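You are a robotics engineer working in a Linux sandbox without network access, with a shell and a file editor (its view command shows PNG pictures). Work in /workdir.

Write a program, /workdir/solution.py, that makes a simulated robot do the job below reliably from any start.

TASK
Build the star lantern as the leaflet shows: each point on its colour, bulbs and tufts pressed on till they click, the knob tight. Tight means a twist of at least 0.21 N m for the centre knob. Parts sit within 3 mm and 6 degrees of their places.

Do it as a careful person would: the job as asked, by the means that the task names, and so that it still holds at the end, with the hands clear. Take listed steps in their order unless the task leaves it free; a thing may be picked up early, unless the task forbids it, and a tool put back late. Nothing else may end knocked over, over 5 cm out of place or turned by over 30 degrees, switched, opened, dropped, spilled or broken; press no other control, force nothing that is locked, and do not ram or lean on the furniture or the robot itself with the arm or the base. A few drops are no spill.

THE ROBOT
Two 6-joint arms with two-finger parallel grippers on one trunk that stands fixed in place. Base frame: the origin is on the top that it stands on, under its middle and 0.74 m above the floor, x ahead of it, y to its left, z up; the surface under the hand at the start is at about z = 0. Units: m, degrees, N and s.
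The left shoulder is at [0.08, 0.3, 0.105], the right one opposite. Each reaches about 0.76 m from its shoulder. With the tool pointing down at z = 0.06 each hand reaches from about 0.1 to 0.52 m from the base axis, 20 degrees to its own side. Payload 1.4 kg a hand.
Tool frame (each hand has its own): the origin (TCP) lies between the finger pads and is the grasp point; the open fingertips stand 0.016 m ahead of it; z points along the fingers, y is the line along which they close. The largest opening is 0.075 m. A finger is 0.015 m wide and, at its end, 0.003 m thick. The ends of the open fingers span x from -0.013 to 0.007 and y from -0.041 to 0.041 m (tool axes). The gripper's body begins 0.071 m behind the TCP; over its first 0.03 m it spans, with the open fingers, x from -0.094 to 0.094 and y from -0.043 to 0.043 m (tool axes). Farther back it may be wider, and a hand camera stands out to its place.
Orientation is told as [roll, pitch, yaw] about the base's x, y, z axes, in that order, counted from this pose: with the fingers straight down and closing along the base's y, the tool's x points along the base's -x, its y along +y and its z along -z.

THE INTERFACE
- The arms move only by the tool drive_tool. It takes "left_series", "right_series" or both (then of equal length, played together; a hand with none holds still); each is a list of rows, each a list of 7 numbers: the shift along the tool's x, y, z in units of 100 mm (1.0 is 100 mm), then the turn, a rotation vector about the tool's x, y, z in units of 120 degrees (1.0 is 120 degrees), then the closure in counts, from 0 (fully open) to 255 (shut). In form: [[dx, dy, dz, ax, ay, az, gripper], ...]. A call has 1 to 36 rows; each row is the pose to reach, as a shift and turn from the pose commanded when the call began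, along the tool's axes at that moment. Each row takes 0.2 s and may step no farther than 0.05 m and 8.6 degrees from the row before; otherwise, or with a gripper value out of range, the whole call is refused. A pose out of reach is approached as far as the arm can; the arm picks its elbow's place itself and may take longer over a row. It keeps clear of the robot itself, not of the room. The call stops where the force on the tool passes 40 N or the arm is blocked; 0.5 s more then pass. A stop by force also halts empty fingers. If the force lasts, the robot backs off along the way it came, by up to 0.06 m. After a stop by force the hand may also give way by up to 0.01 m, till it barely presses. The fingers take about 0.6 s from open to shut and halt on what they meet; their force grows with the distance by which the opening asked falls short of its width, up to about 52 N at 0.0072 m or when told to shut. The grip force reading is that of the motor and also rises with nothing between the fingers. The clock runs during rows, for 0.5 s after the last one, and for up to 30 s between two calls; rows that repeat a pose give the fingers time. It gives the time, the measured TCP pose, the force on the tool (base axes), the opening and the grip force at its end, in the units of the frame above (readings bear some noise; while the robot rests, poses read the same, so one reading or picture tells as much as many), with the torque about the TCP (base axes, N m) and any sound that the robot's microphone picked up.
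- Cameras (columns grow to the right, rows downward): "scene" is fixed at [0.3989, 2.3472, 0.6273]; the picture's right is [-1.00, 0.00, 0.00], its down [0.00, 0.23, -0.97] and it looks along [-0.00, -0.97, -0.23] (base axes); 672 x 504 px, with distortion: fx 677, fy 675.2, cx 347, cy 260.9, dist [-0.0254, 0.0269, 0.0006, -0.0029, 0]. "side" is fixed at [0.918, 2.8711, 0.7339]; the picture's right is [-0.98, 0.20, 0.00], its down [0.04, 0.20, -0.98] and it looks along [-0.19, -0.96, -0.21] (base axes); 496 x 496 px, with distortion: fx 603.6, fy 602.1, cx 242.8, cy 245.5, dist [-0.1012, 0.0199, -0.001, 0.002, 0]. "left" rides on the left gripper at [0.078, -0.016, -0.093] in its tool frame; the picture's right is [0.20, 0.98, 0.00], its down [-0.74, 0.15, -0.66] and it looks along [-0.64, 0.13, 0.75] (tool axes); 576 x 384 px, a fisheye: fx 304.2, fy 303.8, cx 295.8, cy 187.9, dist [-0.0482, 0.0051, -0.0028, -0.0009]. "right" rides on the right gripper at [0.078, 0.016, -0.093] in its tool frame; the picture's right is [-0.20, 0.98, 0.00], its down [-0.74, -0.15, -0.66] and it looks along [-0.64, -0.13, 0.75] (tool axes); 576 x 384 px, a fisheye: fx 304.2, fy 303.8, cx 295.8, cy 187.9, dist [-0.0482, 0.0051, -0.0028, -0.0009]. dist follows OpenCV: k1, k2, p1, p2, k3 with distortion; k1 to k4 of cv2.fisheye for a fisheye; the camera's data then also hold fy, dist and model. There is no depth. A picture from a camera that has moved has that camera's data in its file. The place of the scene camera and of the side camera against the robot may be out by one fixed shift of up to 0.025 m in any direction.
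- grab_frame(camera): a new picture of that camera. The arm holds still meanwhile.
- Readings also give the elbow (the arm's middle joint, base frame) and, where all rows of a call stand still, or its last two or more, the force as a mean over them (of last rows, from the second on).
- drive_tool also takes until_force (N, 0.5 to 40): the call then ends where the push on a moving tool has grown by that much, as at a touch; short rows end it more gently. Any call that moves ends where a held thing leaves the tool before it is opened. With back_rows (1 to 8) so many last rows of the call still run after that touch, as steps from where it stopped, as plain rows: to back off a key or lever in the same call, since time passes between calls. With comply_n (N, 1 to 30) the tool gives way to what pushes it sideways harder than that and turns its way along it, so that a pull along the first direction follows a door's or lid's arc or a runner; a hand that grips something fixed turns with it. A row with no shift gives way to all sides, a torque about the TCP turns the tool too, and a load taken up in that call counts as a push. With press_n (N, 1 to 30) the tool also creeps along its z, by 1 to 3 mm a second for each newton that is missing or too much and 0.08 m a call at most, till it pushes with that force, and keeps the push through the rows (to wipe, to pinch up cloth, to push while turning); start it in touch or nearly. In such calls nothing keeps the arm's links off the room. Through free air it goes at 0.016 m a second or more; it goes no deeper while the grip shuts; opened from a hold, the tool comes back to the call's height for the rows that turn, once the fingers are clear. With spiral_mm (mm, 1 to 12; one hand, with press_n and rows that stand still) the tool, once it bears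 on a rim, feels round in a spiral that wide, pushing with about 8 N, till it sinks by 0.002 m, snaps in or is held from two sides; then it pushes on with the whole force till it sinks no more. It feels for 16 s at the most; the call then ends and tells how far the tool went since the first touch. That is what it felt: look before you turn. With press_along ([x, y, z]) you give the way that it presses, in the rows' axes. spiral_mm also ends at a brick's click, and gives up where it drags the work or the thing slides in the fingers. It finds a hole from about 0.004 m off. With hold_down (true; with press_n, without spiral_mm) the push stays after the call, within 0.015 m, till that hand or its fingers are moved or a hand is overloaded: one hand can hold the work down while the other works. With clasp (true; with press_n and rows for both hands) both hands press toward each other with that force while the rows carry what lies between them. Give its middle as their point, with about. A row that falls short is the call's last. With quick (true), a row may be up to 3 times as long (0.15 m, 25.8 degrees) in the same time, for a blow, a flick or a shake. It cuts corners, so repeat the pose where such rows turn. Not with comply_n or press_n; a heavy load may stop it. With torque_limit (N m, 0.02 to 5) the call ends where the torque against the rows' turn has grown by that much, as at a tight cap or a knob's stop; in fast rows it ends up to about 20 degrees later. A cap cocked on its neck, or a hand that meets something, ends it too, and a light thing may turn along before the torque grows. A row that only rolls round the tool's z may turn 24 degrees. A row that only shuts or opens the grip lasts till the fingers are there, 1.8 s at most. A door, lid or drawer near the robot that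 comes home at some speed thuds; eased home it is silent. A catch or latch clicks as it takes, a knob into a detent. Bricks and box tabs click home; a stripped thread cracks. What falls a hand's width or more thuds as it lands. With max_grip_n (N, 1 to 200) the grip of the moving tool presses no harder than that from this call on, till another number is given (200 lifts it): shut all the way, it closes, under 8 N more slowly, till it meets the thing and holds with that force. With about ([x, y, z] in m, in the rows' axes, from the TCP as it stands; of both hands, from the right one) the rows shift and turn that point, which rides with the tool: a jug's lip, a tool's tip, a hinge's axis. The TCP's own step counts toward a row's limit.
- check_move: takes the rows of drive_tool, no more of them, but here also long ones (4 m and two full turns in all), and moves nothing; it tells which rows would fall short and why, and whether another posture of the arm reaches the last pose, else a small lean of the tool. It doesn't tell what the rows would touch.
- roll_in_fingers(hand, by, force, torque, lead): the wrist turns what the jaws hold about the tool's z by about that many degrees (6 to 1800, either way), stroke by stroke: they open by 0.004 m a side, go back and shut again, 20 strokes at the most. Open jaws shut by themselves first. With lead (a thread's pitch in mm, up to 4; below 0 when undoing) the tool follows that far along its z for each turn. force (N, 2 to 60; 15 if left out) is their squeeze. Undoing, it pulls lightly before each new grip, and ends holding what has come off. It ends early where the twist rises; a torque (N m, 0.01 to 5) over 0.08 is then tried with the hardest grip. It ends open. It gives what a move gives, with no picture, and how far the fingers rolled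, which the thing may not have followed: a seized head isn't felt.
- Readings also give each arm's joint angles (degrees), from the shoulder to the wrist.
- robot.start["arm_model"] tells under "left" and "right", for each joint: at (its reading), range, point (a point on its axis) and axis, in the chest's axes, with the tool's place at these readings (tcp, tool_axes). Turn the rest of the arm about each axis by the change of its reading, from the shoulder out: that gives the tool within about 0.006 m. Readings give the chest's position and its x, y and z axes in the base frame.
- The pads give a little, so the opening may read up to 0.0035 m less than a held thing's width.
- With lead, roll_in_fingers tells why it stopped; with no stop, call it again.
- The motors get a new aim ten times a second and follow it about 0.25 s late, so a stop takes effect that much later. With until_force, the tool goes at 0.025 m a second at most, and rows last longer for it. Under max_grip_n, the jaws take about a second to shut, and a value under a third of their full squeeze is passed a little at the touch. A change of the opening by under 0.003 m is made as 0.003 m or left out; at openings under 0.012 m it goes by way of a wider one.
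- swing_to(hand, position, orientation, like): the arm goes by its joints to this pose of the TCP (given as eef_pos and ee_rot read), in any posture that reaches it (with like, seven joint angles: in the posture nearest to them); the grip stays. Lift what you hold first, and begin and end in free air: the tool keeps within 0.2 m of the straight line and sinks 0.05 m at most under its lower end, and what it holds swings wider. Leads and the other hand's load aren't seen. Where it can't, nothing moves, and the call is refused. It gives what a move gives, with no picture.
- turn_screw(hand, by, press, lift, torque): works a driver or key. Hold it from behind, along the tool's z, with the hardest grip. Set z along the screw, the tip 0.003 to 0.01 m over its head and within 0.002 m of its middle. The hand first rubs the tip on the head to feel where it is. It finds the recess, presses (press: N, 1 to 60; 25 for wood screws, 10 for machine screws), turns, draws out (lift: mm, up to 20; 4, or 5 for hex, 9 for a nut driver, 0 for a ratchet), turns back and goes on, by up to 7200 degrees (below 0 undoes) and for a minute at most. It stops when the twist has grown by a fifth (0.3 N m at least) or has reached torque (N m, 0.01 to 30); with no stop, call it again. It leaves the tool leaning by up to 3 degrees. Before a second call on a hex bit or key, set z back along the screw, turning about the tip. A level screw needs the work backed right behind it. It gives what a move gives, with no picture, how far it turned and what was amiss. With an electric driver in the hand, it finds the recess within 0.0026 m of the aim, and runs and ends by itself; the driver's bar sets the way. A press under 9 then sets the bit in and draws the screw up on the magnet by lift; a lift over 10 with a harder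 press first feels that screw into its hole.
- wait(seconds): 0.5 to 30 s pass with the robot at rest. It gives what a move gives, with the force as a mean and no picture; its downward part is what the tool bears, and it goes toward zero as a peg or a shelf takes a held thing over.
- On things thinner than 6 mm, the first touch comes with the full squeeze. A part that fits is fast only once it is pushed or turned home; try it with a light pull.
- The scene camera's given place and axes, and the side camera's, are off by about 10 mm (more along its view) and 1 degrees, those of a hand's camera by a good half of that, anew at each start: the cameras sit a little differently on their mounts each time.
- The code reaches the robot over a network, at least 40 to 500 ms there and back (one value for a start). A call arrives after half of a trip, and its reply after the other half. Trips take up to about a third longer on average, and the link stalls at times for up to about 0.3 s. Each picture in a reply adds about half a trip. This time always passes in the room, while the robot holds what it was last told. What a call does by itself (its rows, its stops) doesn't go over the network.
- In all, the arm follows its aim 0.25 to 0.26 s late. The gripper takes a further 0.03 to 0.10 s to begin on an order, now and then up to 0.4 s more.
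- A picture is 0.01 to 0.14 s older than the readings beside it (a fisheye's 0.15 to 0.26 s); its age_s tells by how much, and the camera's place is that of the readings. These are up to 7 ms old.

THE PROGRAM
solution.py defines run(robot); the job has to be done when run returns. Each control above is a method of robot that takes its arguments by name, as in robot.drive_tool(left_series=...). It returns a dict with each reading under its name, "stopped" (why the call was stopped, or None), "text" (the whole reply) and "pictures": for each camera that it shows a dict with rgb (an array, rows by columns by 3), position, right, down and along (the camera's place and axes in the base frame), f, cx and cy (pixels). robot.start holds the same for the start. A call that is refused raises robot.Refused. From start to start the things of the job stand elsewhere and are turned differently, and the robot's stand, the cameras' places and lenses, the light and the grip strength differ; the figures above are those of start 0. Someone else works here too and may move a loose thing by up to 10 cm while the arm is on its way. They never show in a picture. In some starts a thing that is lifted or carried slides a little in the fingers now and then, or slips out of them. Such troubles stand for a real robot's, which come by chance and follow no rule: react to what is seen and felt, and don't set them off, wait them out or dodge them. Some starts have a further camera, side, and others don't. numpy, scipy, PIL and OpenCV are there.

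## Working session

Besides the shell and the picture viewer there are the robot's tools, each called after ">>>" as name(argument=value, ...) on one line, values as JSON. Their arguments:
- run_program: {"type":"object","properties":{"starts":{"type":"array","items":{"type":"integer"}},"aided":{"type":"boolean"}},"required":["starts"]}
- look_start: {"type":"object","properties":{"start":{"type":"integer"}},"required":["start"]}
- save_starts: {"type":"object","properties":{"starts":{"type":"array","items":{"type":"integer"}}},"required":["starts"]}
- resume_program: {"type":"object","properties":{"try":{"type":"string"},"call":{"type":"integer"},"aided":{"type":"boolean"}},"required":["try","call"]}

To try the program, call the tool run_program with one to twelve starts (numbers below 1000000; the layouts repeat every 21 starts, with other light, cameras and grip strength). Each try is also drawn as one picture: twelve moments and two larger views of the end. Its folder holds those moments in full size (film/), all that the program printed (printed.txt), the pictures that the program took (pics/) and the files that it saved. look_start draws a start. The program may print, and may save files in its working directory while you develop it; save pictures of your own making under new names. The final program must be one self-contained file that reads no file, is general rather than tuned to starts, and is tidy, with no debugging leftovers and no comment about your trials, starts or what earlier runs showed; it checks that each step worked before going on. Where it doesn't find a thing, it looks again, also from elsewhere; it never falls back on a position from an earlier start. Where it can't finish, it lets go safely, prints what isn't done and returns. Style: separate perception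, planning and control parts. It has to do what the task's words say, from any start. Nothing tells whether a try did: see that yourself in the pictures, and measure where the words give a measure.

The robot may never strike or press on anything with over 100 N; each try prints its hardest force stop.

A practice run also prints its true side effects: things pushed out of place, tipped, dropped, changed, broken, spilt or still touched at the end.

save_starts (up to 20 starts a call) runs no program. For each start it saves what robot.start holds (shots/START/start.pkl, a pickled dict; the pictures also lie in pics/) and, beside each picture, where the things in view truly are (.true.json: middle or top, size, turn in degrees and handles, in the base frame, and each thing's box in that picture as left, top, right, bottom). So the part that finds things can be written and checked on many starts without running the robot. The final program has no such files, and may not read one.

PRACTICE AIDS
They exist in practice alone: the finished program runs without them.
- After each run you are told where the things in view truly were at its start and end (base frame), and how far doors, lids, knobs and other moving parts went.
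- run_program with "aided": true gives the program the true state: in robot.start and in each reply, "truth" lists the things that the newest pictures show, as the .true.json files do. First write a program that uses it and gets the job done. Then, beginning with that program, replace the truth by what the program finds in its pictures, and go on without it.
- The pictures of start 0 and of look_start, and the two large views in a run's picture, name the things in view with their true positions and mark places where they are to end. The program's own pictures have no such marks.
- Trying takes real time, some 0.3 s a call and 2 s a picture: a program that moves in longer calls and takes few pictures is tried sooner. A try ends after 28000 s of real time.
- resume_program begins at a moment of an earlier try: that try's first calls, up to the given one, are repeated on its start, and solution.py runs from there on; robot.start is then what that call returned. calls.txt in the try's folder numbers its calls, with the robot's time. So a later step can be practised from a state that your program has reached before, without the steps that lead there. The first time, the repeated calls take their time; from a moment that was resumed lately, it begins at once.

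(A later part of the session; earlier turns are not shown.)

```bash
cd /workdir && ls parts src tmp | head -100 && wc -l parts/*.py
```

```text
parts:
10_geometry.py
20_shapes.py
30_vision.py
40_world.py
45_search.py
50_room.py
52_views.py
55_grips.py
60_control.py
65_rig.py
67_survey.py
68_skills.py
70_task.py

src:
__pycache__
dev0.py
devkit.py
kin0.py
lantern.py
vis0.py

tmp:
__pycache__
a.png
b.png
b0.png
b1.png
b2.png
b3.png
b4.png
ba.pkl
ba.py
ba0.py
ba1.txt
c.png
campose.pkl
campose.py
cams.pkl
col0.py
crop.py
fing.pkl
fing0.py
fing1.py
fing2.py
fitframe.py
fits.py
gather1.py
hy.py
k3.py
k4.py
k5.py
k6.py
kerr.py
kerr2.py
lay.png
lay.py
leaf.py
lg.sh
m.py
off.py
pal.pkl
pal.py
plot.py
resume.txt
s0.png
s12.png
s16.png
s4.png
s8.png
sc2.py
seg.py
selfcol.py
sh.py
shapefit.py
sim.py
t1.py
t2.py
t3.py
top.py
  143 parts/10_geometry.py
  242 parts/20_shapes.py
  107 parts/30_vision.py
  384 parts/40_world.py
  122 parts/45_search.py
  133 parts/50_room.py
   40 parts/52_views.py
  120 parts/55_grips.py
  173 parts/60_control.py
   62 parts/65_rig.py
  103 parts/67_survey.py
  153 parts/68_skills.py
   60 parts/70_task.py
 1842 total
```

```bash
cd /workdir && cat parts/00_* parts/10_geometry.py parts/20_shapes.py
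```

```text
import itertools
from functools import cached_property

import cv2
import numpy as np
from scipy.sparse.csgraph import dijkstra
from scipy.spatial import ConvexHull
from scipy.spatial.transform import Rotation

# =============================================================================
# Geometry and kinematics (metres, radians; poses are 4 x 4 matrices)
# =============================================================================

MM = 1e-3
DEG = np.pi / 180
UP = np.array([0.0, 0.0, 1.0])


def unit(v):
    return v / (np.linalg.norm(v, axis=-1, keepdims=True) + 1e-12)


def wrap(angle):
    return (angle + np.pi) % (2 * np.pi) - np.pi


def turn(axis, angle):
    """Rotation matrices about the x (0), y (1) or z (2) axis."""
    angle = np.asarray(angle, float)
    i, j = (axis + 1) % 3, (axis + 2) % 3
    rot = np.zeros(angle.shape + (3, 3))
    rot[..., axis, axis] = 1
    rot[..., i, i] = rot[..., j, j] = np.cos(angle)
    rot[..., j, i] = np.sin(angle)
    rot[..., i, j] = -np.sin(angle)
    return rot


def pose(place=(0, 0, 0), rot=np.eye(3)):
    place, rot = np.asarray(place, float), np.asarray(rot, float)
    out = np.zeros(np.broadcast_shapes(place.shape[:-1], rot.shape[:-2]) + (4, 4))
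    out[..., :3, :3], out[..., :3, 3], out[..., 3, 3] = rot, place, 1
    return out


def flat_pose(x, y, yaw=0.0, z=0.0):
    return pose(np.stack(np.broadcast_arrays(x, y, z), -1), turn(2, yaw))


def inverse(a):
    rot = np.swapaxes(a[..., :3, :3], -1, -2)
    return pose(-(rot @ a[..., :3, 3:])[..., 0], rot)


def apply(a, points):
    """Points (n x 3) carried by one pose or by a stack of poses."""
    return points @ np.swapaxes(a[..., :3, :3], -1, -2) + a[..., None, :3, 3]


def shifted(a, shift):
    return pose(a[..., :3, 3] + shift, a[..., :3, :3])


def nudged(a, twist):
    """A pose shifted and turned about its own origin, along its parent's axes."""
    return pose(a[:3, 3] + twist[:3], Rotation.from_rotvec(twist[3:]).as_matrix() @ a[:3, :3])


def difference(a, b):
    """The twist that nudges pose b into pose a."""
    return np.r_[a[:3, 3] - b[:3, 3], Rotation.from_matrix(a[:3, :3] @ b[:3, :3].T).as_rotvec()]


def yaw_of(a):
    return np.arctan2(a[..., 1, 0], a[..., 0, 0])


def bearing(v):
    return np.arctan2(v[..., 1], v[..., 0])


def lean_of(a):
    return np.arccos(np.clip(a[2, 2], -1, 1))


DOWN = np.diag([-1.0, 1.0, -1.0])


def tool_turn(heading, pitch, roll=0.0):
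    """Tool axes for fingers that lean from straight down by pitch toward heading."""
    return turn(2, heading) @ turn(1, -np.asarray(pitch)) @ turn(2, roll) @ DOWN


class Chain:
    """Kinematics of one arm. Joint values count in the sense of the link axes."""

    LIFT, UPPER, FORE = np.array([0.02, 0, 0]), np.array([0, 0, 0.264]), np.array([-0.06, 0, 0.245])
    WRIST, TOOL = np.array([0, 0, 0.074]), np.array([0.044, 0, 0.1663])
    AXES = (2, 1, 1, 1, 0, 2)

    def __init__(self, side):
        self.side = side
        self.base = np.array([0.06, 0.3 * side, 0.105])
        self.sense = np.array([-side, 1, 1, 1, -side, -side])
        ends = np.array([[-148, -88, 2, -88, -88, -118], [173, 118, 175, 88, 88, 118]]) * DEG * self.sense
        self.low, self.high = ends.min(0), ends.max(0)

    def links(self, q):
        """Places of shoulder, elbow, two wrist joints and tool; axes of the six links."""
        rots = list(itertools.accumulate((turn(a, q[..., i]) for i, a in enumerate(self.AXES)), np.matmul))
        steps = [rots[0] @ self.LIFT, rots[1] @ self.UPPER, rots[2] @ self.FORE, rots[3] @ self.WRIST, rots[5] @ self.TOOL]
        return self.base + np.cumsum(steps, axis=0), rots

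    def tool(self, q):
        places, rots = self.links(q)
        return pose(places[-1], rots[-1])

    def jacobian(self, q, point=None):
        """Twist of a point that rides with the tool, per unit of each joint."""
        places, rots = self.links(q)
        axes = np.array([rot[:, a] for rot, a in zip(rots, self.AXES)])
        pivots = np.vstack([self.base, places[:4], places[3]])
        return np.vstack([np.cross(axes, (places[4] if point is None else point) - pivots).T, axes.T])

    def solve(self, tool, offset=0.0):
        """Joint values for tool poses, and the angle left to the nearest limit of motors that read less by offset."""
        rot = tool[..., :3, :3]
        wrist = tool[..., :3, 3] - rot @ self.TOOL - self.base
        q1 = bearing(wrist)
        rest = turn(2, -q1) @ rot
        total = np.arctan2(rest[..., 0, 2], rest[..., 2, 2]) % (2 * np.pi)
        r = np.hypot(wrist[..., 0], wrist[..., 1]) - self.LIFT[0] - self.WRIST[2] * np.sin(total)
        z = wrist[..., 2] - self.WRIST[2] * np.cos(total)
        a, b = self.UPPER[2], np.linalg.norm(self.FORE)
        bend = np.arccos(np.clip((r * r + z * z - a * a - b * b) / (2 * a * b), -1, 1))
        q2 = np.arctan2(r, z) - np.arctan2(b * np.sin(bend), a + b * np.cos(bend))
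        q3 = bend + np.arctan2(-self.FORE[0], self.FORE[2])
        q5 = -np.arcsin(np.clip(rest[..., 1, 2], -1, 1))
        q = np.stack([q1, q2, q3, wrap(total - q2 - q3), q5, np.arctan2(rest[..., 1, 0], rest[..., 1, 1])], -1)
        return q, np.minimum(np.minimum(q - offset - self.low, self.high - q + offset).min(-1) - DEG, bend / 3 - DEG)


CHAINS = {"left": Chain(1), "right": Chain(-1)}


# =============================================================================
# Models of the parts and of the hand
# =============================================================================

COLOURS = ("wood", "white", "red", "yellow", "green", "blue", "dark")
ARM_COLOURS = ("red", "white", "blue", "green", "yellow")


def circle(radius, z=0.0, count=24, centre=(0, 0)):
    a = np.arange(count) * 2 * np.pi / count
    return np.c_[centre[0] + radius * np.cos(a), centre[1] + radius * np.sin(a), np.full(count, z)]


def lathe(profile, centre=(0, 0), count=24):
    """Points of a turned body; profile and centre are given in millimetres."""
    return np.vstack([circle(r, z, count, centre) for r, z in profile]) * MM


def level(outline, z):
    return np.c_[outline, np.full(len(outline), z)] * MM


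def prism(outline, low, high):
    return np.vstack([level(outline, low), level(outline, high)])


def along(corners, spacing, closed=True):
    """Evenly spaced points on a polyline, and its direction at each."""
    corners = np.vstack([corners, corners[:1]]) if closed else np.asarray(corners)
    steps = np.diff(corners, axis=0)
    ends = np.r_[0, np.cumsum(np.linalg.norm(steps, axis=1))]
    count = max(int(ends[-1] / spacing), 1)
    at = (np.arange(count) + 0.5) * ends[-1] / count
    i = np.searchsorted(ends, at) - 1
    return corners[i] + unit(steps[i]) * (at - ends[i])[:, None], unit(steps[i])


def half_spaces(cloud):
    """The faces of a convex cloud as rows (normal, offset), negative inside."""
    return np.unique(ConvexHull(cloud).equations.round(6), axis=0)


def outline(cloud, eye):
    """The corners of a convex cloud's silhouette, anticlockwise as the eye sees it."""
    rays = cloud - eye
    ahead = unit(rays.mean(0))
    across = unit(np.cross(ahead, np.roll(ahead, 1) * [1, -1, 1] + 0.01))
    flat = rays @ np.c_[across, np.cross(across, ahead)] / (rays @ ahead)[:, None]
    return cloud[cv2.convexHull((flat * 1000).astype(np.float32), returnPoints=False)[:, 0]]


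class Shape:
    """What a thing looks like and what room it takes, in its own axes.

    crispness is the share of its edges that a picture has to bear out.
    """

    def __init__(self, spacing, round_about_z=False, crispness=0.55):
        self.spacing, self.round, self.crispness = spacing * MM, round_about_z, crispness
        self.bodies, self.faces, self.rounds, self.lines, self.spots, self.halo = [], [], [], [], [], []

    def solid(self, cloud):
        self.bodies.append(cloud)
        self.faces.append(half_spaces(cloud))

    def turned(self, profile, colour, centre=(0, 0), rims=()):
        """Adds a convex turned body that is seen by its silhouette and its rims."""
        self.solid(lathe(profile, centre, 8))
        self.rounds.append((lathe(profile, centre, 32), colour))
        for rim in rims:
            self.line(lathe([rim], centre, 32), spacing=3 * MM)

    def line(self, corners, colour=None, closed=True, spacing=None):
        """Adds an edge; with a colour, that colour lies on its left."""
        self.lines.append((*along(corners, spacing or self.spacing, closed), colour))

    def paint(self, points, colour):
        self.spots.append((np.asarray(points), colour))

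    def surround(self, points):
        """Adds places that show bare wood while the thing stands by itself."""
        self.halo.append((points, "wood"))

    @cached_property
    def corners(self):
        return np.vstack(self.bodies)

    @cached_property
    def radius(self):
        return np.hypot(*self.corners.T[:2]).max()

    @cached_property
    def extent(self):
        return np.linalg.norm(self.corners, axis=1).max()

    @cached_property
    def height(self):
        return self.corners[:, 2].max()

    def edges(self, eye):
        """Points, directions and inner colours of all edges, as seen from eye."""
        found = self.lines + [(*along(outline(cloud, eye), min(self.spacing, 3 * MM)), c) for cloud, c in self.rounds]
        inner = [np.full(len(p), COLOURS.index(c) if c else -1) for p, _, c in found]
        return np.vstack([f[0] for f in found]), np.vstack([f[1] for f in found]), np.concatenate(inner)


def spun(points, angle):
    return np.asarray(points, float) @ turn(2, angle)[:2, :2].T


SOCKET_AT, STUD_AT = 66.0, 135.0
PLATE = [(137.2, 0), (57.4, 34.6), (26.4, 12.1), (26.4, -12.1), (57.4, -34.6)]


def frame_shape():
    """The star frame: origin under its post, x toward the red plate."""
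    shape = Shape(6, crispness=0.62)
    for k, colour in enumerate(ARM_COLOURS):
        a = k * 72 * DEG
        plate, ray = spun(PLATE, a), spun([(60, -43.6), (157.1, 0), (60, 43.6), (0, 0)], a)
        shape.solid(prism(ray, 0, 6))
        shape.solid(prism(plate, 6, 12))
        shape.line(level(plate, 12), colour)
        shape.line(level(plate, 6))
        shape.line(level(ray[:3], 6), "white", closed=False)
        shape.line(level(ray[:3], 0), closed=False)
        shape.paint(level(spun([(38, 0), (55, 22), (55, -22), (80, 15), (80, -15), (95, 0), (115, 0)], a), 12), colour)
        socket, stud = spun((SOCKET_AT, 0), a), spun((STUD_AT, 0), a + 36 * DEG)
        shape.turned([(8.8, 12), (8.8, 24)], None, socket, rims=[(5.25, 24)])
        shape.turned([(9, 0), (9, 11.5)], None, stud)
        shape.turned([(2.5, 11.5), (2.5, 22)], None, stud)
        spoke = spun([(80, -5), (124, -5), (124, 5), (80, 5)], a + 36 * DEG)
        shape.line(level(spoke[:2], 5), "white", closed=False)
        shape.line(level(spoke[2:], 5), "white", closed=False)
        shape.paint(level(spun([(70, 0), (90, 0), (110, 0)], a + 36 * DEG), 5), "white")
        shape.surround(level(spun([(112, -22), (112, 22)], a + 36 * DEG), 0))
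    shape.turned([(14, 6), (14, 20)], None)
    shape.turned([(3.75, 20), (3.75, 78)], None)
    return shape


POINT = [(80.8, 0), (-10.0, 39.1), (-44.0, 14.5), (-44.0, -14.5), (-10.0, -39.1)]
POINT_TOP = 47.8


def point_shape(colour):
    """A star point: origin under its grip, x toward its tip."""
    shape = Shape(4, crispness=0.68)
    shape.solid(prism(POINT, 0, POINT_TOP))
    shape.rounds.append((prism(POINT, 0, POINT_TOP), colour))
    shape.line(level(POINT, POINT_TOP))
    shape.turned([(7.85, POINT_TOP), (7.85, 58.6), (5.2, 63.4)], None)
    shape.paint(along(level(np.array(POINT) * 0.75, POINT_TOP), 12 * MM)[0], colour)
    shape.paint(along(level(POINT, POINT_TOP * 0.25), 20 * MM)[0], colour)
    shape.surround(along(level(np.array(POINT) * 1.45, 0), 25 * MM)[0])
    return shape


def bulb_shape():
    """A bulb: origin at the end of its stem."""
    shape = Shape(2, True)
    shape.turned([(8.9, 10), (9, 27.4), (7.2, 30.6), (3.5, 32.6)], "white")
    shape.solid(lathe([(5, 0), (5, 10)], count=8))
    shape.paint(lathe([(9, 18), (9, 25), (5, 31.5)], count=6), "white")
    shape.surround(lathe([(21, 16)], count=12))
    return shape


def tuft_shape():
    shape = Shape(2.5, True)
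    shape.turned([(12.5, 0), (14, 17.9), (11.1, 25), (2, 29)], "yellow")
    shape.paint(lathe([(13, 6), (13.7, 14), (11.5, 24), (5, 27.7)], count=6), "yellow")
    shape.surround(lathe([(27, 8)], count=12))
    return shape


def knob_shape():
    shape = Shape(2.5, True)
    shape.turned([(14.9, 0), (14.9, 8)], "yellow")
    shape.turned([(14.9, 8), (14.9, 15), (7.9, 21.5)], "red")
    shape.paint(lathe([(12, 17.7), (5, 21.5)], count=8), "red")
    shape.paint(lathe([(14.9, 4)], count=8), "yellow")
    shape.surround(lathe([(27, 5)], count=12))
    return shape


def rosette_shape():
    shape = Shape(3, True)
    shape.solid(lathe([(44, 0), (44, 5.5)], count=12))
    shape.line(lathe([(26.8, 5.5)], count=48), "red")
    shape.turned([(13.85, 5.5), (13.85, 17)], "yellow", rims=[(4.35, 17)])
    shape.paint(lathe([(34, 5.5)], count=12), "white")
    shape.paint(lathe([(21, 5.5)], count=12), "red")
    shape.paint(lathe([(9, 17)], count=4), "yellow")
    shape.surround(lathe([(54, 0)], count=12))
    return shape


def leaflet_shape():
    """The leaflet with the wall behind it: origin in the middle of its front edge, x toward the wall."""
    shape = Shape(8)
    shape.solid(np.array([(x, y, z) for x, z in ((0, 0), (96, 265), (193, 0)) for y in (-210, 210)]) * MM)
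    shape.solid(np.array(list(itertools.product((205, 300), (-1500, 1500), (0, 900)))) * MM)
    shape.line(np.array([(96, 210, 265), (0, 210, 0), (0, -210, 0), (96, -210, 265)]) * MM, "white", closed=False)
    shape.paint(along(np.array([(40, 200, 110), (4, 200, 11), (4, -200, 11), (40, -200, 110)]) * MM, 20 * MM, False)[0], "white")
    shape.surround(along(level([(20, 230), (-18, 230), (-18, -230), (20, -230)], 0), 20 * MM, False)[0])
    return shape


def block_shape():
    shape = Shape(4)
    shape.solid(prism(list(itertools.product((-105, 105), (-17, 17))), 0, 16))
    return shape


# One finger as (x, distance outward from its pad, z) in the tool's axes.
FINGER = {"tip": (8.7, -0.35, 13.8), "nail": (6.6, 3.2, 13.0), "waist": (6.7, 7.55, -12.2), "heel": (6.7, 24.4, -52.4),
          "tip_back": (-7.0, -0.3, 13.5), "root_back": (-53.6, 2.4, -39.5), "root": (5.9, 3.1, -53.4)}
FINGER_SOLIDS = (
    [(8.7, -0.3, 13.8), (-7, -0.3, 13.5), (6.6, 3.2, 13), (-7, 3.2, 13), (7, 7.6, -12), (7.6, 1, -12), (-29.5, 1, -12), (-29.5, 6, -12)],
    [(7, 7.6, -12), (7.6, 1, -12), (-29.5, 1, -12), (-29.5, 6, -12), (7, 25, -53), (6, 3, -53), (-66, 3, -53), (-66, 25, -53)],
    list(itertools.product((8, -92), (3, 25), (-53, -72))),
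)
PALM = np.array(list(itertools.product((10, -94), (-45, 45), (-59, -100)))) * MM


def hand_shape(opening, camera_y=0.0):
    """The fingers at an opening, with the edges that the hand's own camera sees."""
    shape = Shape(3)
    for side in (-1, 1):
        def place(points):
            return (np.array(points) * MM + [0, opening / 2, 0]) * [1, side, 1]
        for cloud in FINGER_SOLIDS:
            shape.solid(place(cloud))
        gap = opening / 2 - side * camera_y
        inner = ["root_back", "tip_back"] if gap > 0.012 else ["root"] if gap < -0.006 else []
        corners = place([FINGER[name] for name in inner + ["tip", "nail", "waist", "heel"]])
        shape.line(corners[::-side], "dark", closed=False)
    shape.solid(PALM)
    return shapecat: 'parts/00_*': No such file or directory
```

```bash
cd /workdir && cat parts/30_vision.py parts/40_world.py
```

```text
# =============================================================================
# Perception: single pictures
# =============================================================================

WOOD = np.array([0.25, -0.39, 4.9])
# A colour is a product of ramps over (log red/green, log blue/green, log green, raw brightness):
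# their weights, the value where the ramp is 0 and the value where it is 1.
COLOUR_RULES = {
    "wood": [((1, 0, 0, 0), 0.14, 0.2), ((1, 0.6, 0, 0), 0.18, 0.1), ((0.9, 1, 0, 0), -0.32, -0.24), ((0, 0, 1, 0), 3.8, 4.2)],
    "white": [((1, 0, 0, 0), 0.2, 0.13), ((1, 0, 0, 0), -0.16, -0.08), ((0, 1, 0, 0), -0.58, -0.44),
              ((0, 1, 0, 0), 0.14, 0.06), ((0, 0, 1, 0), 4.2, 4.6)],
    "red": [((1, 0.6, 0, 0), 0.14, 0.3), ((1, 0, 0, 0), 0.1, 0.25)],
    "yellow": [((0.9, 1, 0, 0), -0.22, -0.37), ((1, 0, 0, 0), -0.1, 0)],
    "green": [((1, 0, 0, 0), -0.08, -0.22), ((0, 1, 0, 0), -0.08, -0.22)],
    "blue": [((0, 1, 0, 0), 0.03, 0.13), ((-0.3, 1, 0, 0), 0, 0.1), ((0, 0, 0, 1), 40, 60)],
    "dark": [((0, 0, 0, 1), 115, 45)],
}


class Picture:
    """One fisheye picture: its lens, its colours and the search for edges."""

    def __init__(self, data):
        self.focal = np.array([data["f"], data["fy"]])
        self.centre = np.array([data["cx"], data["cy"]])
        self.k = np.r_[data["dist"][::-1], 1]
        self.image = cv2.GaussianBlur(np.asarray(data["rgb"], np.float32), (0, 0), 0.7)
        self.size = np.array(self.image.shape[1::-1])

    def project(self, points):
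        """Pixels of points given in the camera's axes."""
        r = np.hypot(points[..., 0], points[..., 1]) + 1e-12
        angle = np.minimum(np.arctan2(r, points[..., 2]), 1.5)
        return points[..., :2] * (angle * np.polyval(self.k, angle ** 2) / r)[..., None] * self.focal + self.centre

    def inside(self, pixels, border=4):
        within = np.all((pixels > border) & (pixels < self.size - 1 - border), axis=-1)
        return within & (np.linalg.norm((pixels - self.centre) / self.focal, axis=-1) < 0.96)

    @staticmethod
    def sample(image, pixels):
        flat = pixels.reshape(-1, 2).astype(np.float32)
        grid = np.resize(flat, (len(flat) // 1024 + 1, 1024, 2))
        values = cv2.remap(image, grid, None, cv2.INTER_LINEAR, borderMode=cv2.BORDER_REPLICATE)
        return values.reshape(grid.shape[0] * 1024, -1)[:len(flat)].reshape(pixels.shape[:-1] + image.shape[2:])

    def tints(self):
        """Log colour ratios and brightness, balanced on the table's wood."""
        red, green, blue = cv2.split(np.log(self.image + 8))
        tints = cv2.merge([red - green, blue - green, green])
        some, wood = tints[::4, ::4].reshape(-1, 3), WOOD
        for _ in range(4):
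            near = some[(np.linalg.norm(some[:, :2] - wood[:2], axis=1) < 0.15) & (some[:, 2] > 4)]
            wood = np.median(near, axis=0) if len(near) > 300 else wood
        return tints + (WOOD - wood).astype(np.float32)

    @cached_property
    def colours(self):
        """For each name in COLOURS, how much every pixel has of it (0 to 1)."""
        tints = np.dstack([self.tints(), self.image.max(2)])
        return np.array([np.prod([np.clip((tints @ np.float32(w) - zero) / (full - zero), 0, 1)
                                  for w, zero, full in COLOUR_RULES[name]], axis=0) for name in COLOURS])

    def find_edges(self, pixels, normals, reach, inner=None):
        """Distance along each normal to the best edge within reach, and its strength (0 to 1).

        With inner colours the edge is where that colour ends, else where the picture changes.
        """
        offsets = np.arange(-reach - 3, reach + 3.01, 0.5)
        rays = pixels[:, None] + normals[:, None] * offsets[:, None]
        if inner is None:
            side = (normals[:, ::-1] * [-1, 1])[:, None]
            values = sum(self.sample(self.image, rays + s * side) for s in (-1, 0, 1)) / 3
            change = np.linalg.norm(values[:, 6:-4] - values[:, 4:-6], axis=2) / 30
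        else:
            values = np.zeros(rays.shape[:2])
            for c in np.unique(inner):
                values[inner == c] = self.sample(self.colours[c], rays[inner == c])
            change = sum(values[:, 5 - s:-5 - s] - np.roll(values, -s, axis=1)[:, 5:-5] for s in (1, 3, 5)) / 2.4
        offsets = offsets[6:-6]
        before, middle, after = change[:, :-2], change[:, 1:-1], change[:, 2:]
        peaks = middle * (middle >= before) * (middle > after)
        best = np.arange(len(pixels)), (peaks * np.exp(-(offsets / reach) ** 2)).argmax(1)
        bend = np.minimum(before[best] - 2 * middle[best] + after[best], -1e-6)
        return offsets[best[1]] + np.clip((before[best] - after[best]) / bend / 4, -0.5, 0.5), np.clip(peaks[best], 0, 1)


def image_edges(picture, points, directions):
    """Pixels and outward normals of edge points in camera axes, and the normals' pull on the points."""
    pixels = picture.project(points)
    slopes = np.stack([picture.project(points + step) - pixels for step in np.eye(3) * 1e-5], -1) * 1e5
    tangents = unit(np.einsum("nij,nj->ni", slopes, directions))
    normals = tangents[:, ::-1] * [-1, 1]
    return pixels, normals, np.einsum("ni,nij->nj", normals, slopes)


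def hidden(points, eye, faces):
    """Which points have one of these convex bodies between them and the eye."""
    out = np.zeros(len(points), bool)
    for body in faces:
        depth = -0.3 * MM - body[:, 3] - points @ body[:, :3].T
        rate = (eye - points) @ body[:, :3].T
        at = depth / np.where(np.abs(rate) < 1e-9, 1e-9, rate)
        out |= np.where(rate < 0, at, 0).max(1).clip(0) < np.where(rate >= 0, at, 1).min(1).clip(None, 1)
    return out


# =============================================================================
# Perception: fitting models to pictures
# =============================================================================

class Fit:
    """A shape's pose in one picture, refined from a guess by its edges.

    start is the guess in the camera's axes, spread the covariance of its twist,
    and covered tells for points in the camera's axes whether something hides them.
    """

    def __init__(self, picture, shape, start, spread, covered, blur):
        self.picture, self.shape, self.start, self.covered = picture, shape, start, covered
        self.spread = spread + blur
        doubt, results = self.doubt(), []
        for approach in (self.as_guessed, self.by_outline, self.by_colour):
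            self.twist, self.info, self.pull = np.zeros(6), np.zeros((6, 6)), np.zeros(6)
            self.count = self.match = 0
            approach(doubt)
            for reach in (2.5, 2.0):
                self.refine(reach)
            self.tint = agreement(picture, shape, self.pose, covered)
            strain = self.twist @ np.linalg.solve(self.spread, self.twist)
            results.append((self.good + self.match - 0.004 * strain, dict(vars(self))))
            if self.good and self.match > 0.82:
                break
        vars(self).update(max(results, key=lambda result: result[0])[1])
        soften = np.linalg.inv(np.eye(6) + self.info @ blur)
        self.info, self.pull = soften @ self.info, soften @ self.pull

    @property
    def pose(self):
        return nudged(self.start, self.twist)

    @property
    def good(self):
        sharp = self.count > 80 and self.match > 0.78
        return (self.count >= max(10, 150 * self.shape.radius) and self.match > self.shape.crispness
                and self.tint > (0.2 if sharp else 0.55))

    def slopes(self, points, pulls):
        return np.c_[pulls, np.cross(points - self.start[:3, 3], pulls)]

    def doubt(self):
        """How many pixels the guess may be off."""
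        points = apply(self.start, self.shape.corners[::max(len(self.shape.corners) // 24, 1)])
        points = points[self.picture.inside(self.picture.project(points), -30)]
        worst = 0.0
        for direction in np.eye(3)[:2] if len(points) else ():
            slopes = self.slopes(points, image_edges(self.picture, points, np.tile(direction, (len(points), 1)))[2])
            worst = max(worst, np.einsum("ni,ij,nj->n", slopes, self.spread, slopes).mean())
        return np.clip(3 * np.sqrt(worst), 3, 60)

    def as_guessed(self, doubt):
        self.refine(min(doubt, 4))

    def by_outline(self, doubt):
        self.slide(doubt, with_edges=True)
        for reach in (7, 5, 3.5):
            self.refine(min(doubt, reach))

    def by_colour(self, doubt):
        reach = min(doubt, 8 if self.slide(doubt, with_edges=False) else 45)
        while reach > 2.5:
            self.refine(reach, by_colour=True)
            reach *= 0.65

    def slide(self, reach, with_edges):
        """Shifts the guess across the picture to where its colours, and its edges too, agree best."""
        picture = self.picture
        points, colours = visible_spots(picture, self.shape, self.start, self.covered)
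        if len(points) < 4:
            return False
        shifts = np.stack(np.meshgrid(*[np.linspace(-reach, reach, 2 * int(reach / 2) + 1)] * 2), -1).reshape(-1, 2)
        pixels = picture.project(points) + shifts[:, None]
        score = sum(picture.sample(picture.colours[c], pixels[:, colours == c]).sum(1) for c in np.unique(colours)) / len(points)
        rim, directions, _ = self.visible_edges()
        if with_edges and len(rim):
            stride = len(rim) // 150 + 1
            pixels, normals, _ = image_edges(picture, rim[::stride], directions[::stride])
            pixels = pixels + shifts[:, None]
            change = picture.sample(picture.image, pixels + 1.5 * normals) - picture.sample(picture.image, pixels - 1.5 * normals)
            score += np.minimum(np.linalg.norm(change, axis=-1) / 45, 1).mean(1)
        weights = np.exp(40 * score - 40 * score.max() - 2 * (shifts ** 2).sum(1) / reach ** 2)
        best = np.linalg.norm(shifts - shifts[weights.argmax()], axis=1) < 6
        shift = np.average(shifts[best], axis=0, weights=weights[best])
        middle = np.tile(points.mean(0), (2, 1))
        _, normals, pulls = image_edges(picture, middle, np.eye(3)[:2])
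        slopes = self.slopes(middle, pulls)
        self.twist = self.spread @ slopes.T @ np.linalg.solve(slopes @ self.spread @ slopes.T + np.eye(2), normals @ shift)
        return True

    def visible_edges(self):
        """Points and directions in the camera's axes, and inner colours, of the edges that should show."""
        now = self.pose
        eye = inverse(now)[:3, 3]
        points, directions, inner = self.shape.edges(eye)
        keep = self.picture.inside(self.picture.project(apply(now, points)))
        keep[keep] = ~hidden(points[keep], eye, self.shape.faces)
        keep[keep] = ~self.covered(apply(now, points[keep]))
        return apply(now, points[keep]), directions[keep] @ now[:3, :3].T, inner[keep]

    def refine(self, reach, by_colour=False):
        points, directions, inner = self.visible_edges()
        keep = (inner >= 0) | (not by_colour)
        if keep.sum() < 6:
            return
        picture, points = self.picture, points[keep]
        pixels, normals, pulls = image_edges(picture, points, directions[keep])
        offsets, strength = picture.find_edges(pixels, normals, reach, inner[keep] if by_colour else None)
        slopes = self.slopes(points, pulls)
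        offsets += slopes @ self.twist
        density = min(1, self.shape.spacing * picture.focal[0] / np.linalg.norm(points, axis=1).mean() / 4)
        for _ in range(5):
            miss = offsets - slopes @ self.twist
            weights = density * strength / (1 + (4 * miss / reach) ** 2) * min(1, 2.5 / reach)
            self.info, self.pull = slopes.T @ (slopes * weights[:, None]), slopes.T @ (weights * offsets)
            self.twist = np.linalg.solve(np.eye(6) + self.spread @ self.info, self.spread @ self.pull)
        self.count, self.match = len(miss), np.mean((np.abs(miss) < 1.2) & (strength > 0.2))
        self.pixels = pixels


def visible_spots(picture, shape, place, covered):
    """The shape's colour spots that should show, in the camera's axes, and their colours."""
    points = np.vstack([np.zeros((0, 3))] + [p for p, _ in shape.spots])
    colours = np.array([COLOURS.index(c) for p, c in shape.spots for _ in p], int)
    eye = inverse(place)[:3, 3]
    keep = picture.inside(picture.project(apply(place, points)))
    keep[keep] = ~hidden(points[keep] + 2 * MM * unit(eye - points[keep]), eye, shape.faces)
    keep[keep] = ~covered(apply(place, points[keep]))
    return apply(place, points[keep]), colours[keep]


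def agreement(picture, shape, place, covered):
    """How well a shape's colours show at a place in the camera's axes; middling if few of them are in view."""
    points, colours = visible_spots(picture, shape, place, covered)
    u, v = picture.project(points).round().astype(int).T
    return (picture.colours[colours, v, u].sum() + 2 * 0.7) / (len(points) + 2)


# =============================================================================
# Perception: one estimate of the arms' errors and of where things are
# =============================================================================

STIFFNESS = np.array([80.0, 80, 80, 10, 10, 10])
FLEX = np.array([0.03, 0.03, 0.03, 0.2, 0.2, 0.2]) * DEG
SLACK = np.array([0.26, 0.33, 0.33, 0.14, 0.16, 0.12]) * DEG
SLACK_TORQUE = np.array([0.5, 0.5, 0.5, 0.17, 0.17, 0.17])


def gravity(chain, q):
    """The torque that the arm's weight puts on each joint."""
    places, rots = chain.links(q)
    masses = [(1.24, (places[0] + places[1]) / 2), (0.85, places[1] + rots[2] @ [-0.054, 0, 0.12]),
              (0.46, places[2] + rots[3] @ [0, 0, 0.055]), (0.35, places[3] + rots[4] @ [0, 0, 0.036]),
              (0.7, places[3] + rots[5] @ [0, 0, 0.09])]
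    torque = np.zeros(6)
    for link, (mass, centre) in enumerate(masses, 2):
        torque[:link] -= 9.81 * mass * chain.jacobian(q, centre)[2, :link]
    return torque


def give(torque):
    """How far each link stays behind its motor under a motor torque."""
    return FLEX * torque + SLACK * np.tanh(torque / SLACK_TORQUE)


class Calibration:
    """How an arm's true links and camera differ from what its motors read."""

    BASE, OFFSET, GIVE, WOBBLE, MOUNT = slice(0, 6), slice(6, 12), slice(12, 18), slice(18, 24), slice(24, 30)
    SPREAD = np.r_[0.012, 0.006, 0.002, np.array([0.25, 0.2, 0.01, 0.7, 0.6, 1.0, 3.0, 2.0, 3.5]) * DEG, [0.3] * 6,
                   np.array([0.04, 0.03, 0.03, 0.05, 0.05, 0.05]) * DEG, 0.006, 0.004, 0.006, [0.45 * DEG] * 3]

    def __init__(self, chain):
        self.chain, side = chain, chain.side
        axes = np.array([[0.203 * side, 0.979, 0], [-0.7385, 0.153 * side, -0.6567], [-0.643, 0.133 * side, 0.754]])
        self.nominal = pose([0.078, -0.016 * side, -0.093], Rotation.from_matrix(axes.T).as_matrix())
        self.errors = np.zeros(30)
        self.errors[self.BASE] = 0, 0, -0.002, 0, -0.85 * DEG, 0

    @property
    def base(self):
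        return nudged(pose(self.chain.base), self.errors[self.BASE]) @ pose(-self.chain.base)

    @property
    def mount(self):
        return nudged(self.nominal, self.errors[self.MOUNT])

    def lead(self, lag):
        """Link angles less motor angles, while the links give by lag."""
        return self.errors[self.OFFSET] + self.errors[self.WOBBLE] - lag * (1 + self.errors[self.GIVE])

    def tool(self, angles):
        return self.base @ self.chain.tool(angles)

    def solve(self, tool):
        return self.chain.solve(inverse(self.base) @ tool, self.errors[self.OFFSET])

    def tool_slopes(self, motors, lag):
        """The tool's twist per unit of each error."""
        angles = motors + self.lead(lag)
        jacobian = self.chain.jacobian(angles)
        base = carry(self.chain.tool(angles)[:3, 3] - self.chain.base)
        return np.hstack([base, jacobian, -jacobian * lag, jacobian, np.zeros((6, 6))])


def carry(arm):
    """Carries a twist over to a point that lies arm away on the same body."""
    out = np.eye(6)
    out[:3, 3:] = np.cross(np.eye(3), arm).T
    return out


def both(rot):
    return np.kron(np.eye(2), rot)


class View:
    """A picture together with the state of the arm that took it."""

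    def __init__(self, hand, picture, motors, lag, opening):
        self.hand, self.picture, self.motors, self.lag, self.opening = hand, picture, motors, lag, opening
        self.mask = None


class Thing:
    """A part: its pose is in the base frame, or in the tool's axes while a hand holds it."""

    def __init__(self, kind, shape, colour=None):
        self.kind, self.shape, self.colour = kind, shape, colour
        self.name = f"{colour} {kind}" if colour else kind
        self.pose = self.home = self.holder = self.slot = None
        self.mounted = []


# How far a picture's fit of a kind is trusted: across and along the view per metre of distance, and in turn.
BLUR = {"frame": (0.0004, 0.001, 0.03), "point": (0.002, 0.006, 0.5), "hand": (0.001, 0.004, 0.1),
        "leaflet": (0.02, 0.05, 3.0)}
SMALL_BLUR = (0.003, 0.05, 3.0)


def blur_of(kind, place):
    across, depth, angle = BLUR.get(kind, SMALL_BLUR)
    at = place[:3, 3]
    blur = np.diag([across ** 2 * (at @ at)] * 3 + [(angle * DEG) ** 2] * 3)
    blur[:3, :3] += depth ** 2 * np.outer(at, at)
    return blur


class World:
    """A Kalman filter over both arms' errors and the poses of all things."""

    def __init__(self, things):
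        self.things = things
        self.arms = {hand: Calibration(chain) for hand, chain in CHAINS.items()}
        self.slots = {hand: slice(30 * i, 30 * i + 30) for i, hand in enumerate(CHAINS)}
        for i, thing in enumerate(things):
            thing.slot = slice(60 + 6 * i, 66 + 6 * i)
        self.cov = np.diag(np.r_[Calibration.SPREAD, Calibration.SPREAD, np.zeros(6 * len(things))] ** 2)
        self.last_motors = {}

    def put(self, thing, place, spread, holder=None):
        """Sets a thing's pose anew; spread holds the deviations of its twist."""
        thing.pose, thing.holder = place, holder
        self.cov[thing.slot] = self.cov[:, thing.slot] = 0
        self.loosen(thing, spread)

    def loosen(self, thing, spread):
        """Allows for a thing having moved, together with those that are mounted on it."""
        slopes = np.zeros((len(self.cov), 6))
        for part in [thing] + thing.mounted:
            slopes[part.slot] = carry(part.pose[:3, 3] - thing.pose[:3, 3]) * spread
        self.cov += slopes @ slopes.T

    def snapshot(self):
        return self.cov.copy(), [arm.errors.copy() for arm in self.arms.values()], [thing.pose for thing in self.things]

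    def restore(self, snapshot):
        self.cov, errors, poses = snapshot
        for arm, values in zip(self.arms.values(), errors):
            arm.errors = values
        for thing, place in zip(self.things, poses):
            thing.pose = place

    def tool(self, view):
        arm = self.arms[view.hand]
        return arm.tool(view.motors + arm.lead(view.lag))

    def camera(self, view):
        return self.tool(view) @ self.arms[view.hand].mount

    def relative(self, view, thing):
        """A thing's pose in the camera's axes, and its twist there per unit of the state."""
        arm, tool = self.arms[view.hand], self.tool(view)
        camera = tool @ arm.mount
        place = tool @ thing.pose if thing.holder else thing.pose
        slopes = np.zeros((6, len(self.cov)))
        own = slopes[:, self.slots[view.hand]]
        if not thing.holder:
            own -= carry(place[:3, 3] - tool[:3, 3]) @ arm.tool_slopes(view.motors, view.lag)
        own[:, arm.MOUNT] = -carry(place[:3, 3] - camera[:3, 3]) @ both(tool[:3, :3])
        if thing.slot:
            slopes[:, thing.slot] = both(tool[:3, :3]) if thing.holder else np.eye(6)
        return inverse(camera) @ place, both(camera[:3, :3].T) @ slopes

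    def correct(self, slopes, info, pull):
        spread = self.cov @ slopes.T
        gain = spread @ np.linalg.inv(np.eye(6) + info @ slopes @ spread)
        step = gain @ pull
        self.cov -= gain @ info @ spread.T
        self.cov = (self.cov + self.cov.T) / 2
        for hand, arm in self.arms.items():
            arm.errors += step[self.slots[hand]]
        for thing in self.things:
            if thing.pose is not None:
                thing.pose = nudged(thing.pose, step[thing.slot])

    def follow(self, hand, motors):
        """Lets the short-lived part of an arm's error fade as its joints move on."""
        kept = np.exp(-np.abs(motors - self.last_motors.get(hand, motors)).max() / (12 * DEG))
        self.last_motors[hand] = motors
        index = np.arange(len(self.cov))[self.slots[hand]][Calibration.WOBBLE]
        self.arms[hand].errors[Calibration.WOBBLE] *= kept
        self.cov[index] *= kept
        self.cov[:, index] *= kept
        self.cov[index, index] += (1 - kept ** 2) * Calibration.SPREAD[Calibration.WOBBLE] ** 2

    def hand_mask(self, view):
        """The pixels that the hand itself fills."""
        if view.mask is not None:
            return view.mask
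        mask = np.zeros(view.picture.image.shape[:2], np.uint8)
        mount = self.arms[view.hand].mount
        for cloud in hand_shape(view.opening).bodies:
            rim = along(outline(cloud, mount[:3, 3]), 2 * MM)[0]
            cv2.fillPoly(mask, [view.picture.project(apply(inverse(mount), rim)).round().astype(np.int32)], 1)
        view.mask = cv2.dilate(mask, np.ones((7, 7), np.uint8))
        return view.mask

    def in_sight(self, view, points):
        """The pixels of points in the base frame, and whether they lie in the picture and off the hand."""
        pixels = view.picture.project((points - self.camera(view)[:3, 3]) @ self.camera(view)[:3, :3])
        return pixels, view.picture.inside(pixels) & (view.picture.sample(self.hand_mask(view), pixels) == 0)

    def cover(self, view, thing):
        """A test for points in the camera's axes: does the hand or another thing hide them?"""
        to_camera, mount = inverse(self.camera(view)), inverse(self.arms[view.hand].mount)
        others = [(t.shape, mount @ t.pose if t.holder else to_camera @ t.pose) for t in self.things
                  if t is not thing and t.pose is not None and t.holder in (None, view.hand)]
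        if thing.holder:
            others.append((hand_shape(view.opening), mount))

        def covered(points):
            out = np.zeros(len(points), bool)
            if not thing.holder:
                out = view.picture.sample(self.hand_mask(view), view.picture.project(points)) > 0
            rays, lengths = unit(points), np.linalg.norm(points, axis=1)
            for shape, place in others:
                at = place[:3, 3]
                near = np.linalg.norm(at - rays * np.minimum(rays @ at, lengths)[:, None], axis=1) < shape.extent
                if near.any():
                    back = inverse(place)
                    out[near] |= hidden(apply(back, points[near]), back[:3, 3], shape.faces)
            return out
        return covered

    def fit(self, view, thing):
        place, slopes = self.relative(view, thing)
        spread = slopes @ self.cov @ slopes.T
        return Fit(view.picture, thing.shape, place, spread, self.cover(view, thing), blur_of(thing.kind, place)), slopes

    def fit_mount(self, view):
        """Finds the camera's place on the hand from the outline of the fingers."""
        for _ in range(2):
            hand = Thing("hand", hand_shape(view.opening, self.arms[view.hand].mount[1, 3]))
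            hand.pose, hand.holder, hand.shape.faces = pose(), view.hand, []
            place, slopes = self.relative(view, hand)
            fit = Fit(view.picture, hand.shape, place, slopes @ self.cov @ slopes.T,
                      lambda points: np.zeros(len(points), bool), blur_of("hand", place))
            self.correct(slopes, fit.info, fit.pull)
        return fit
```

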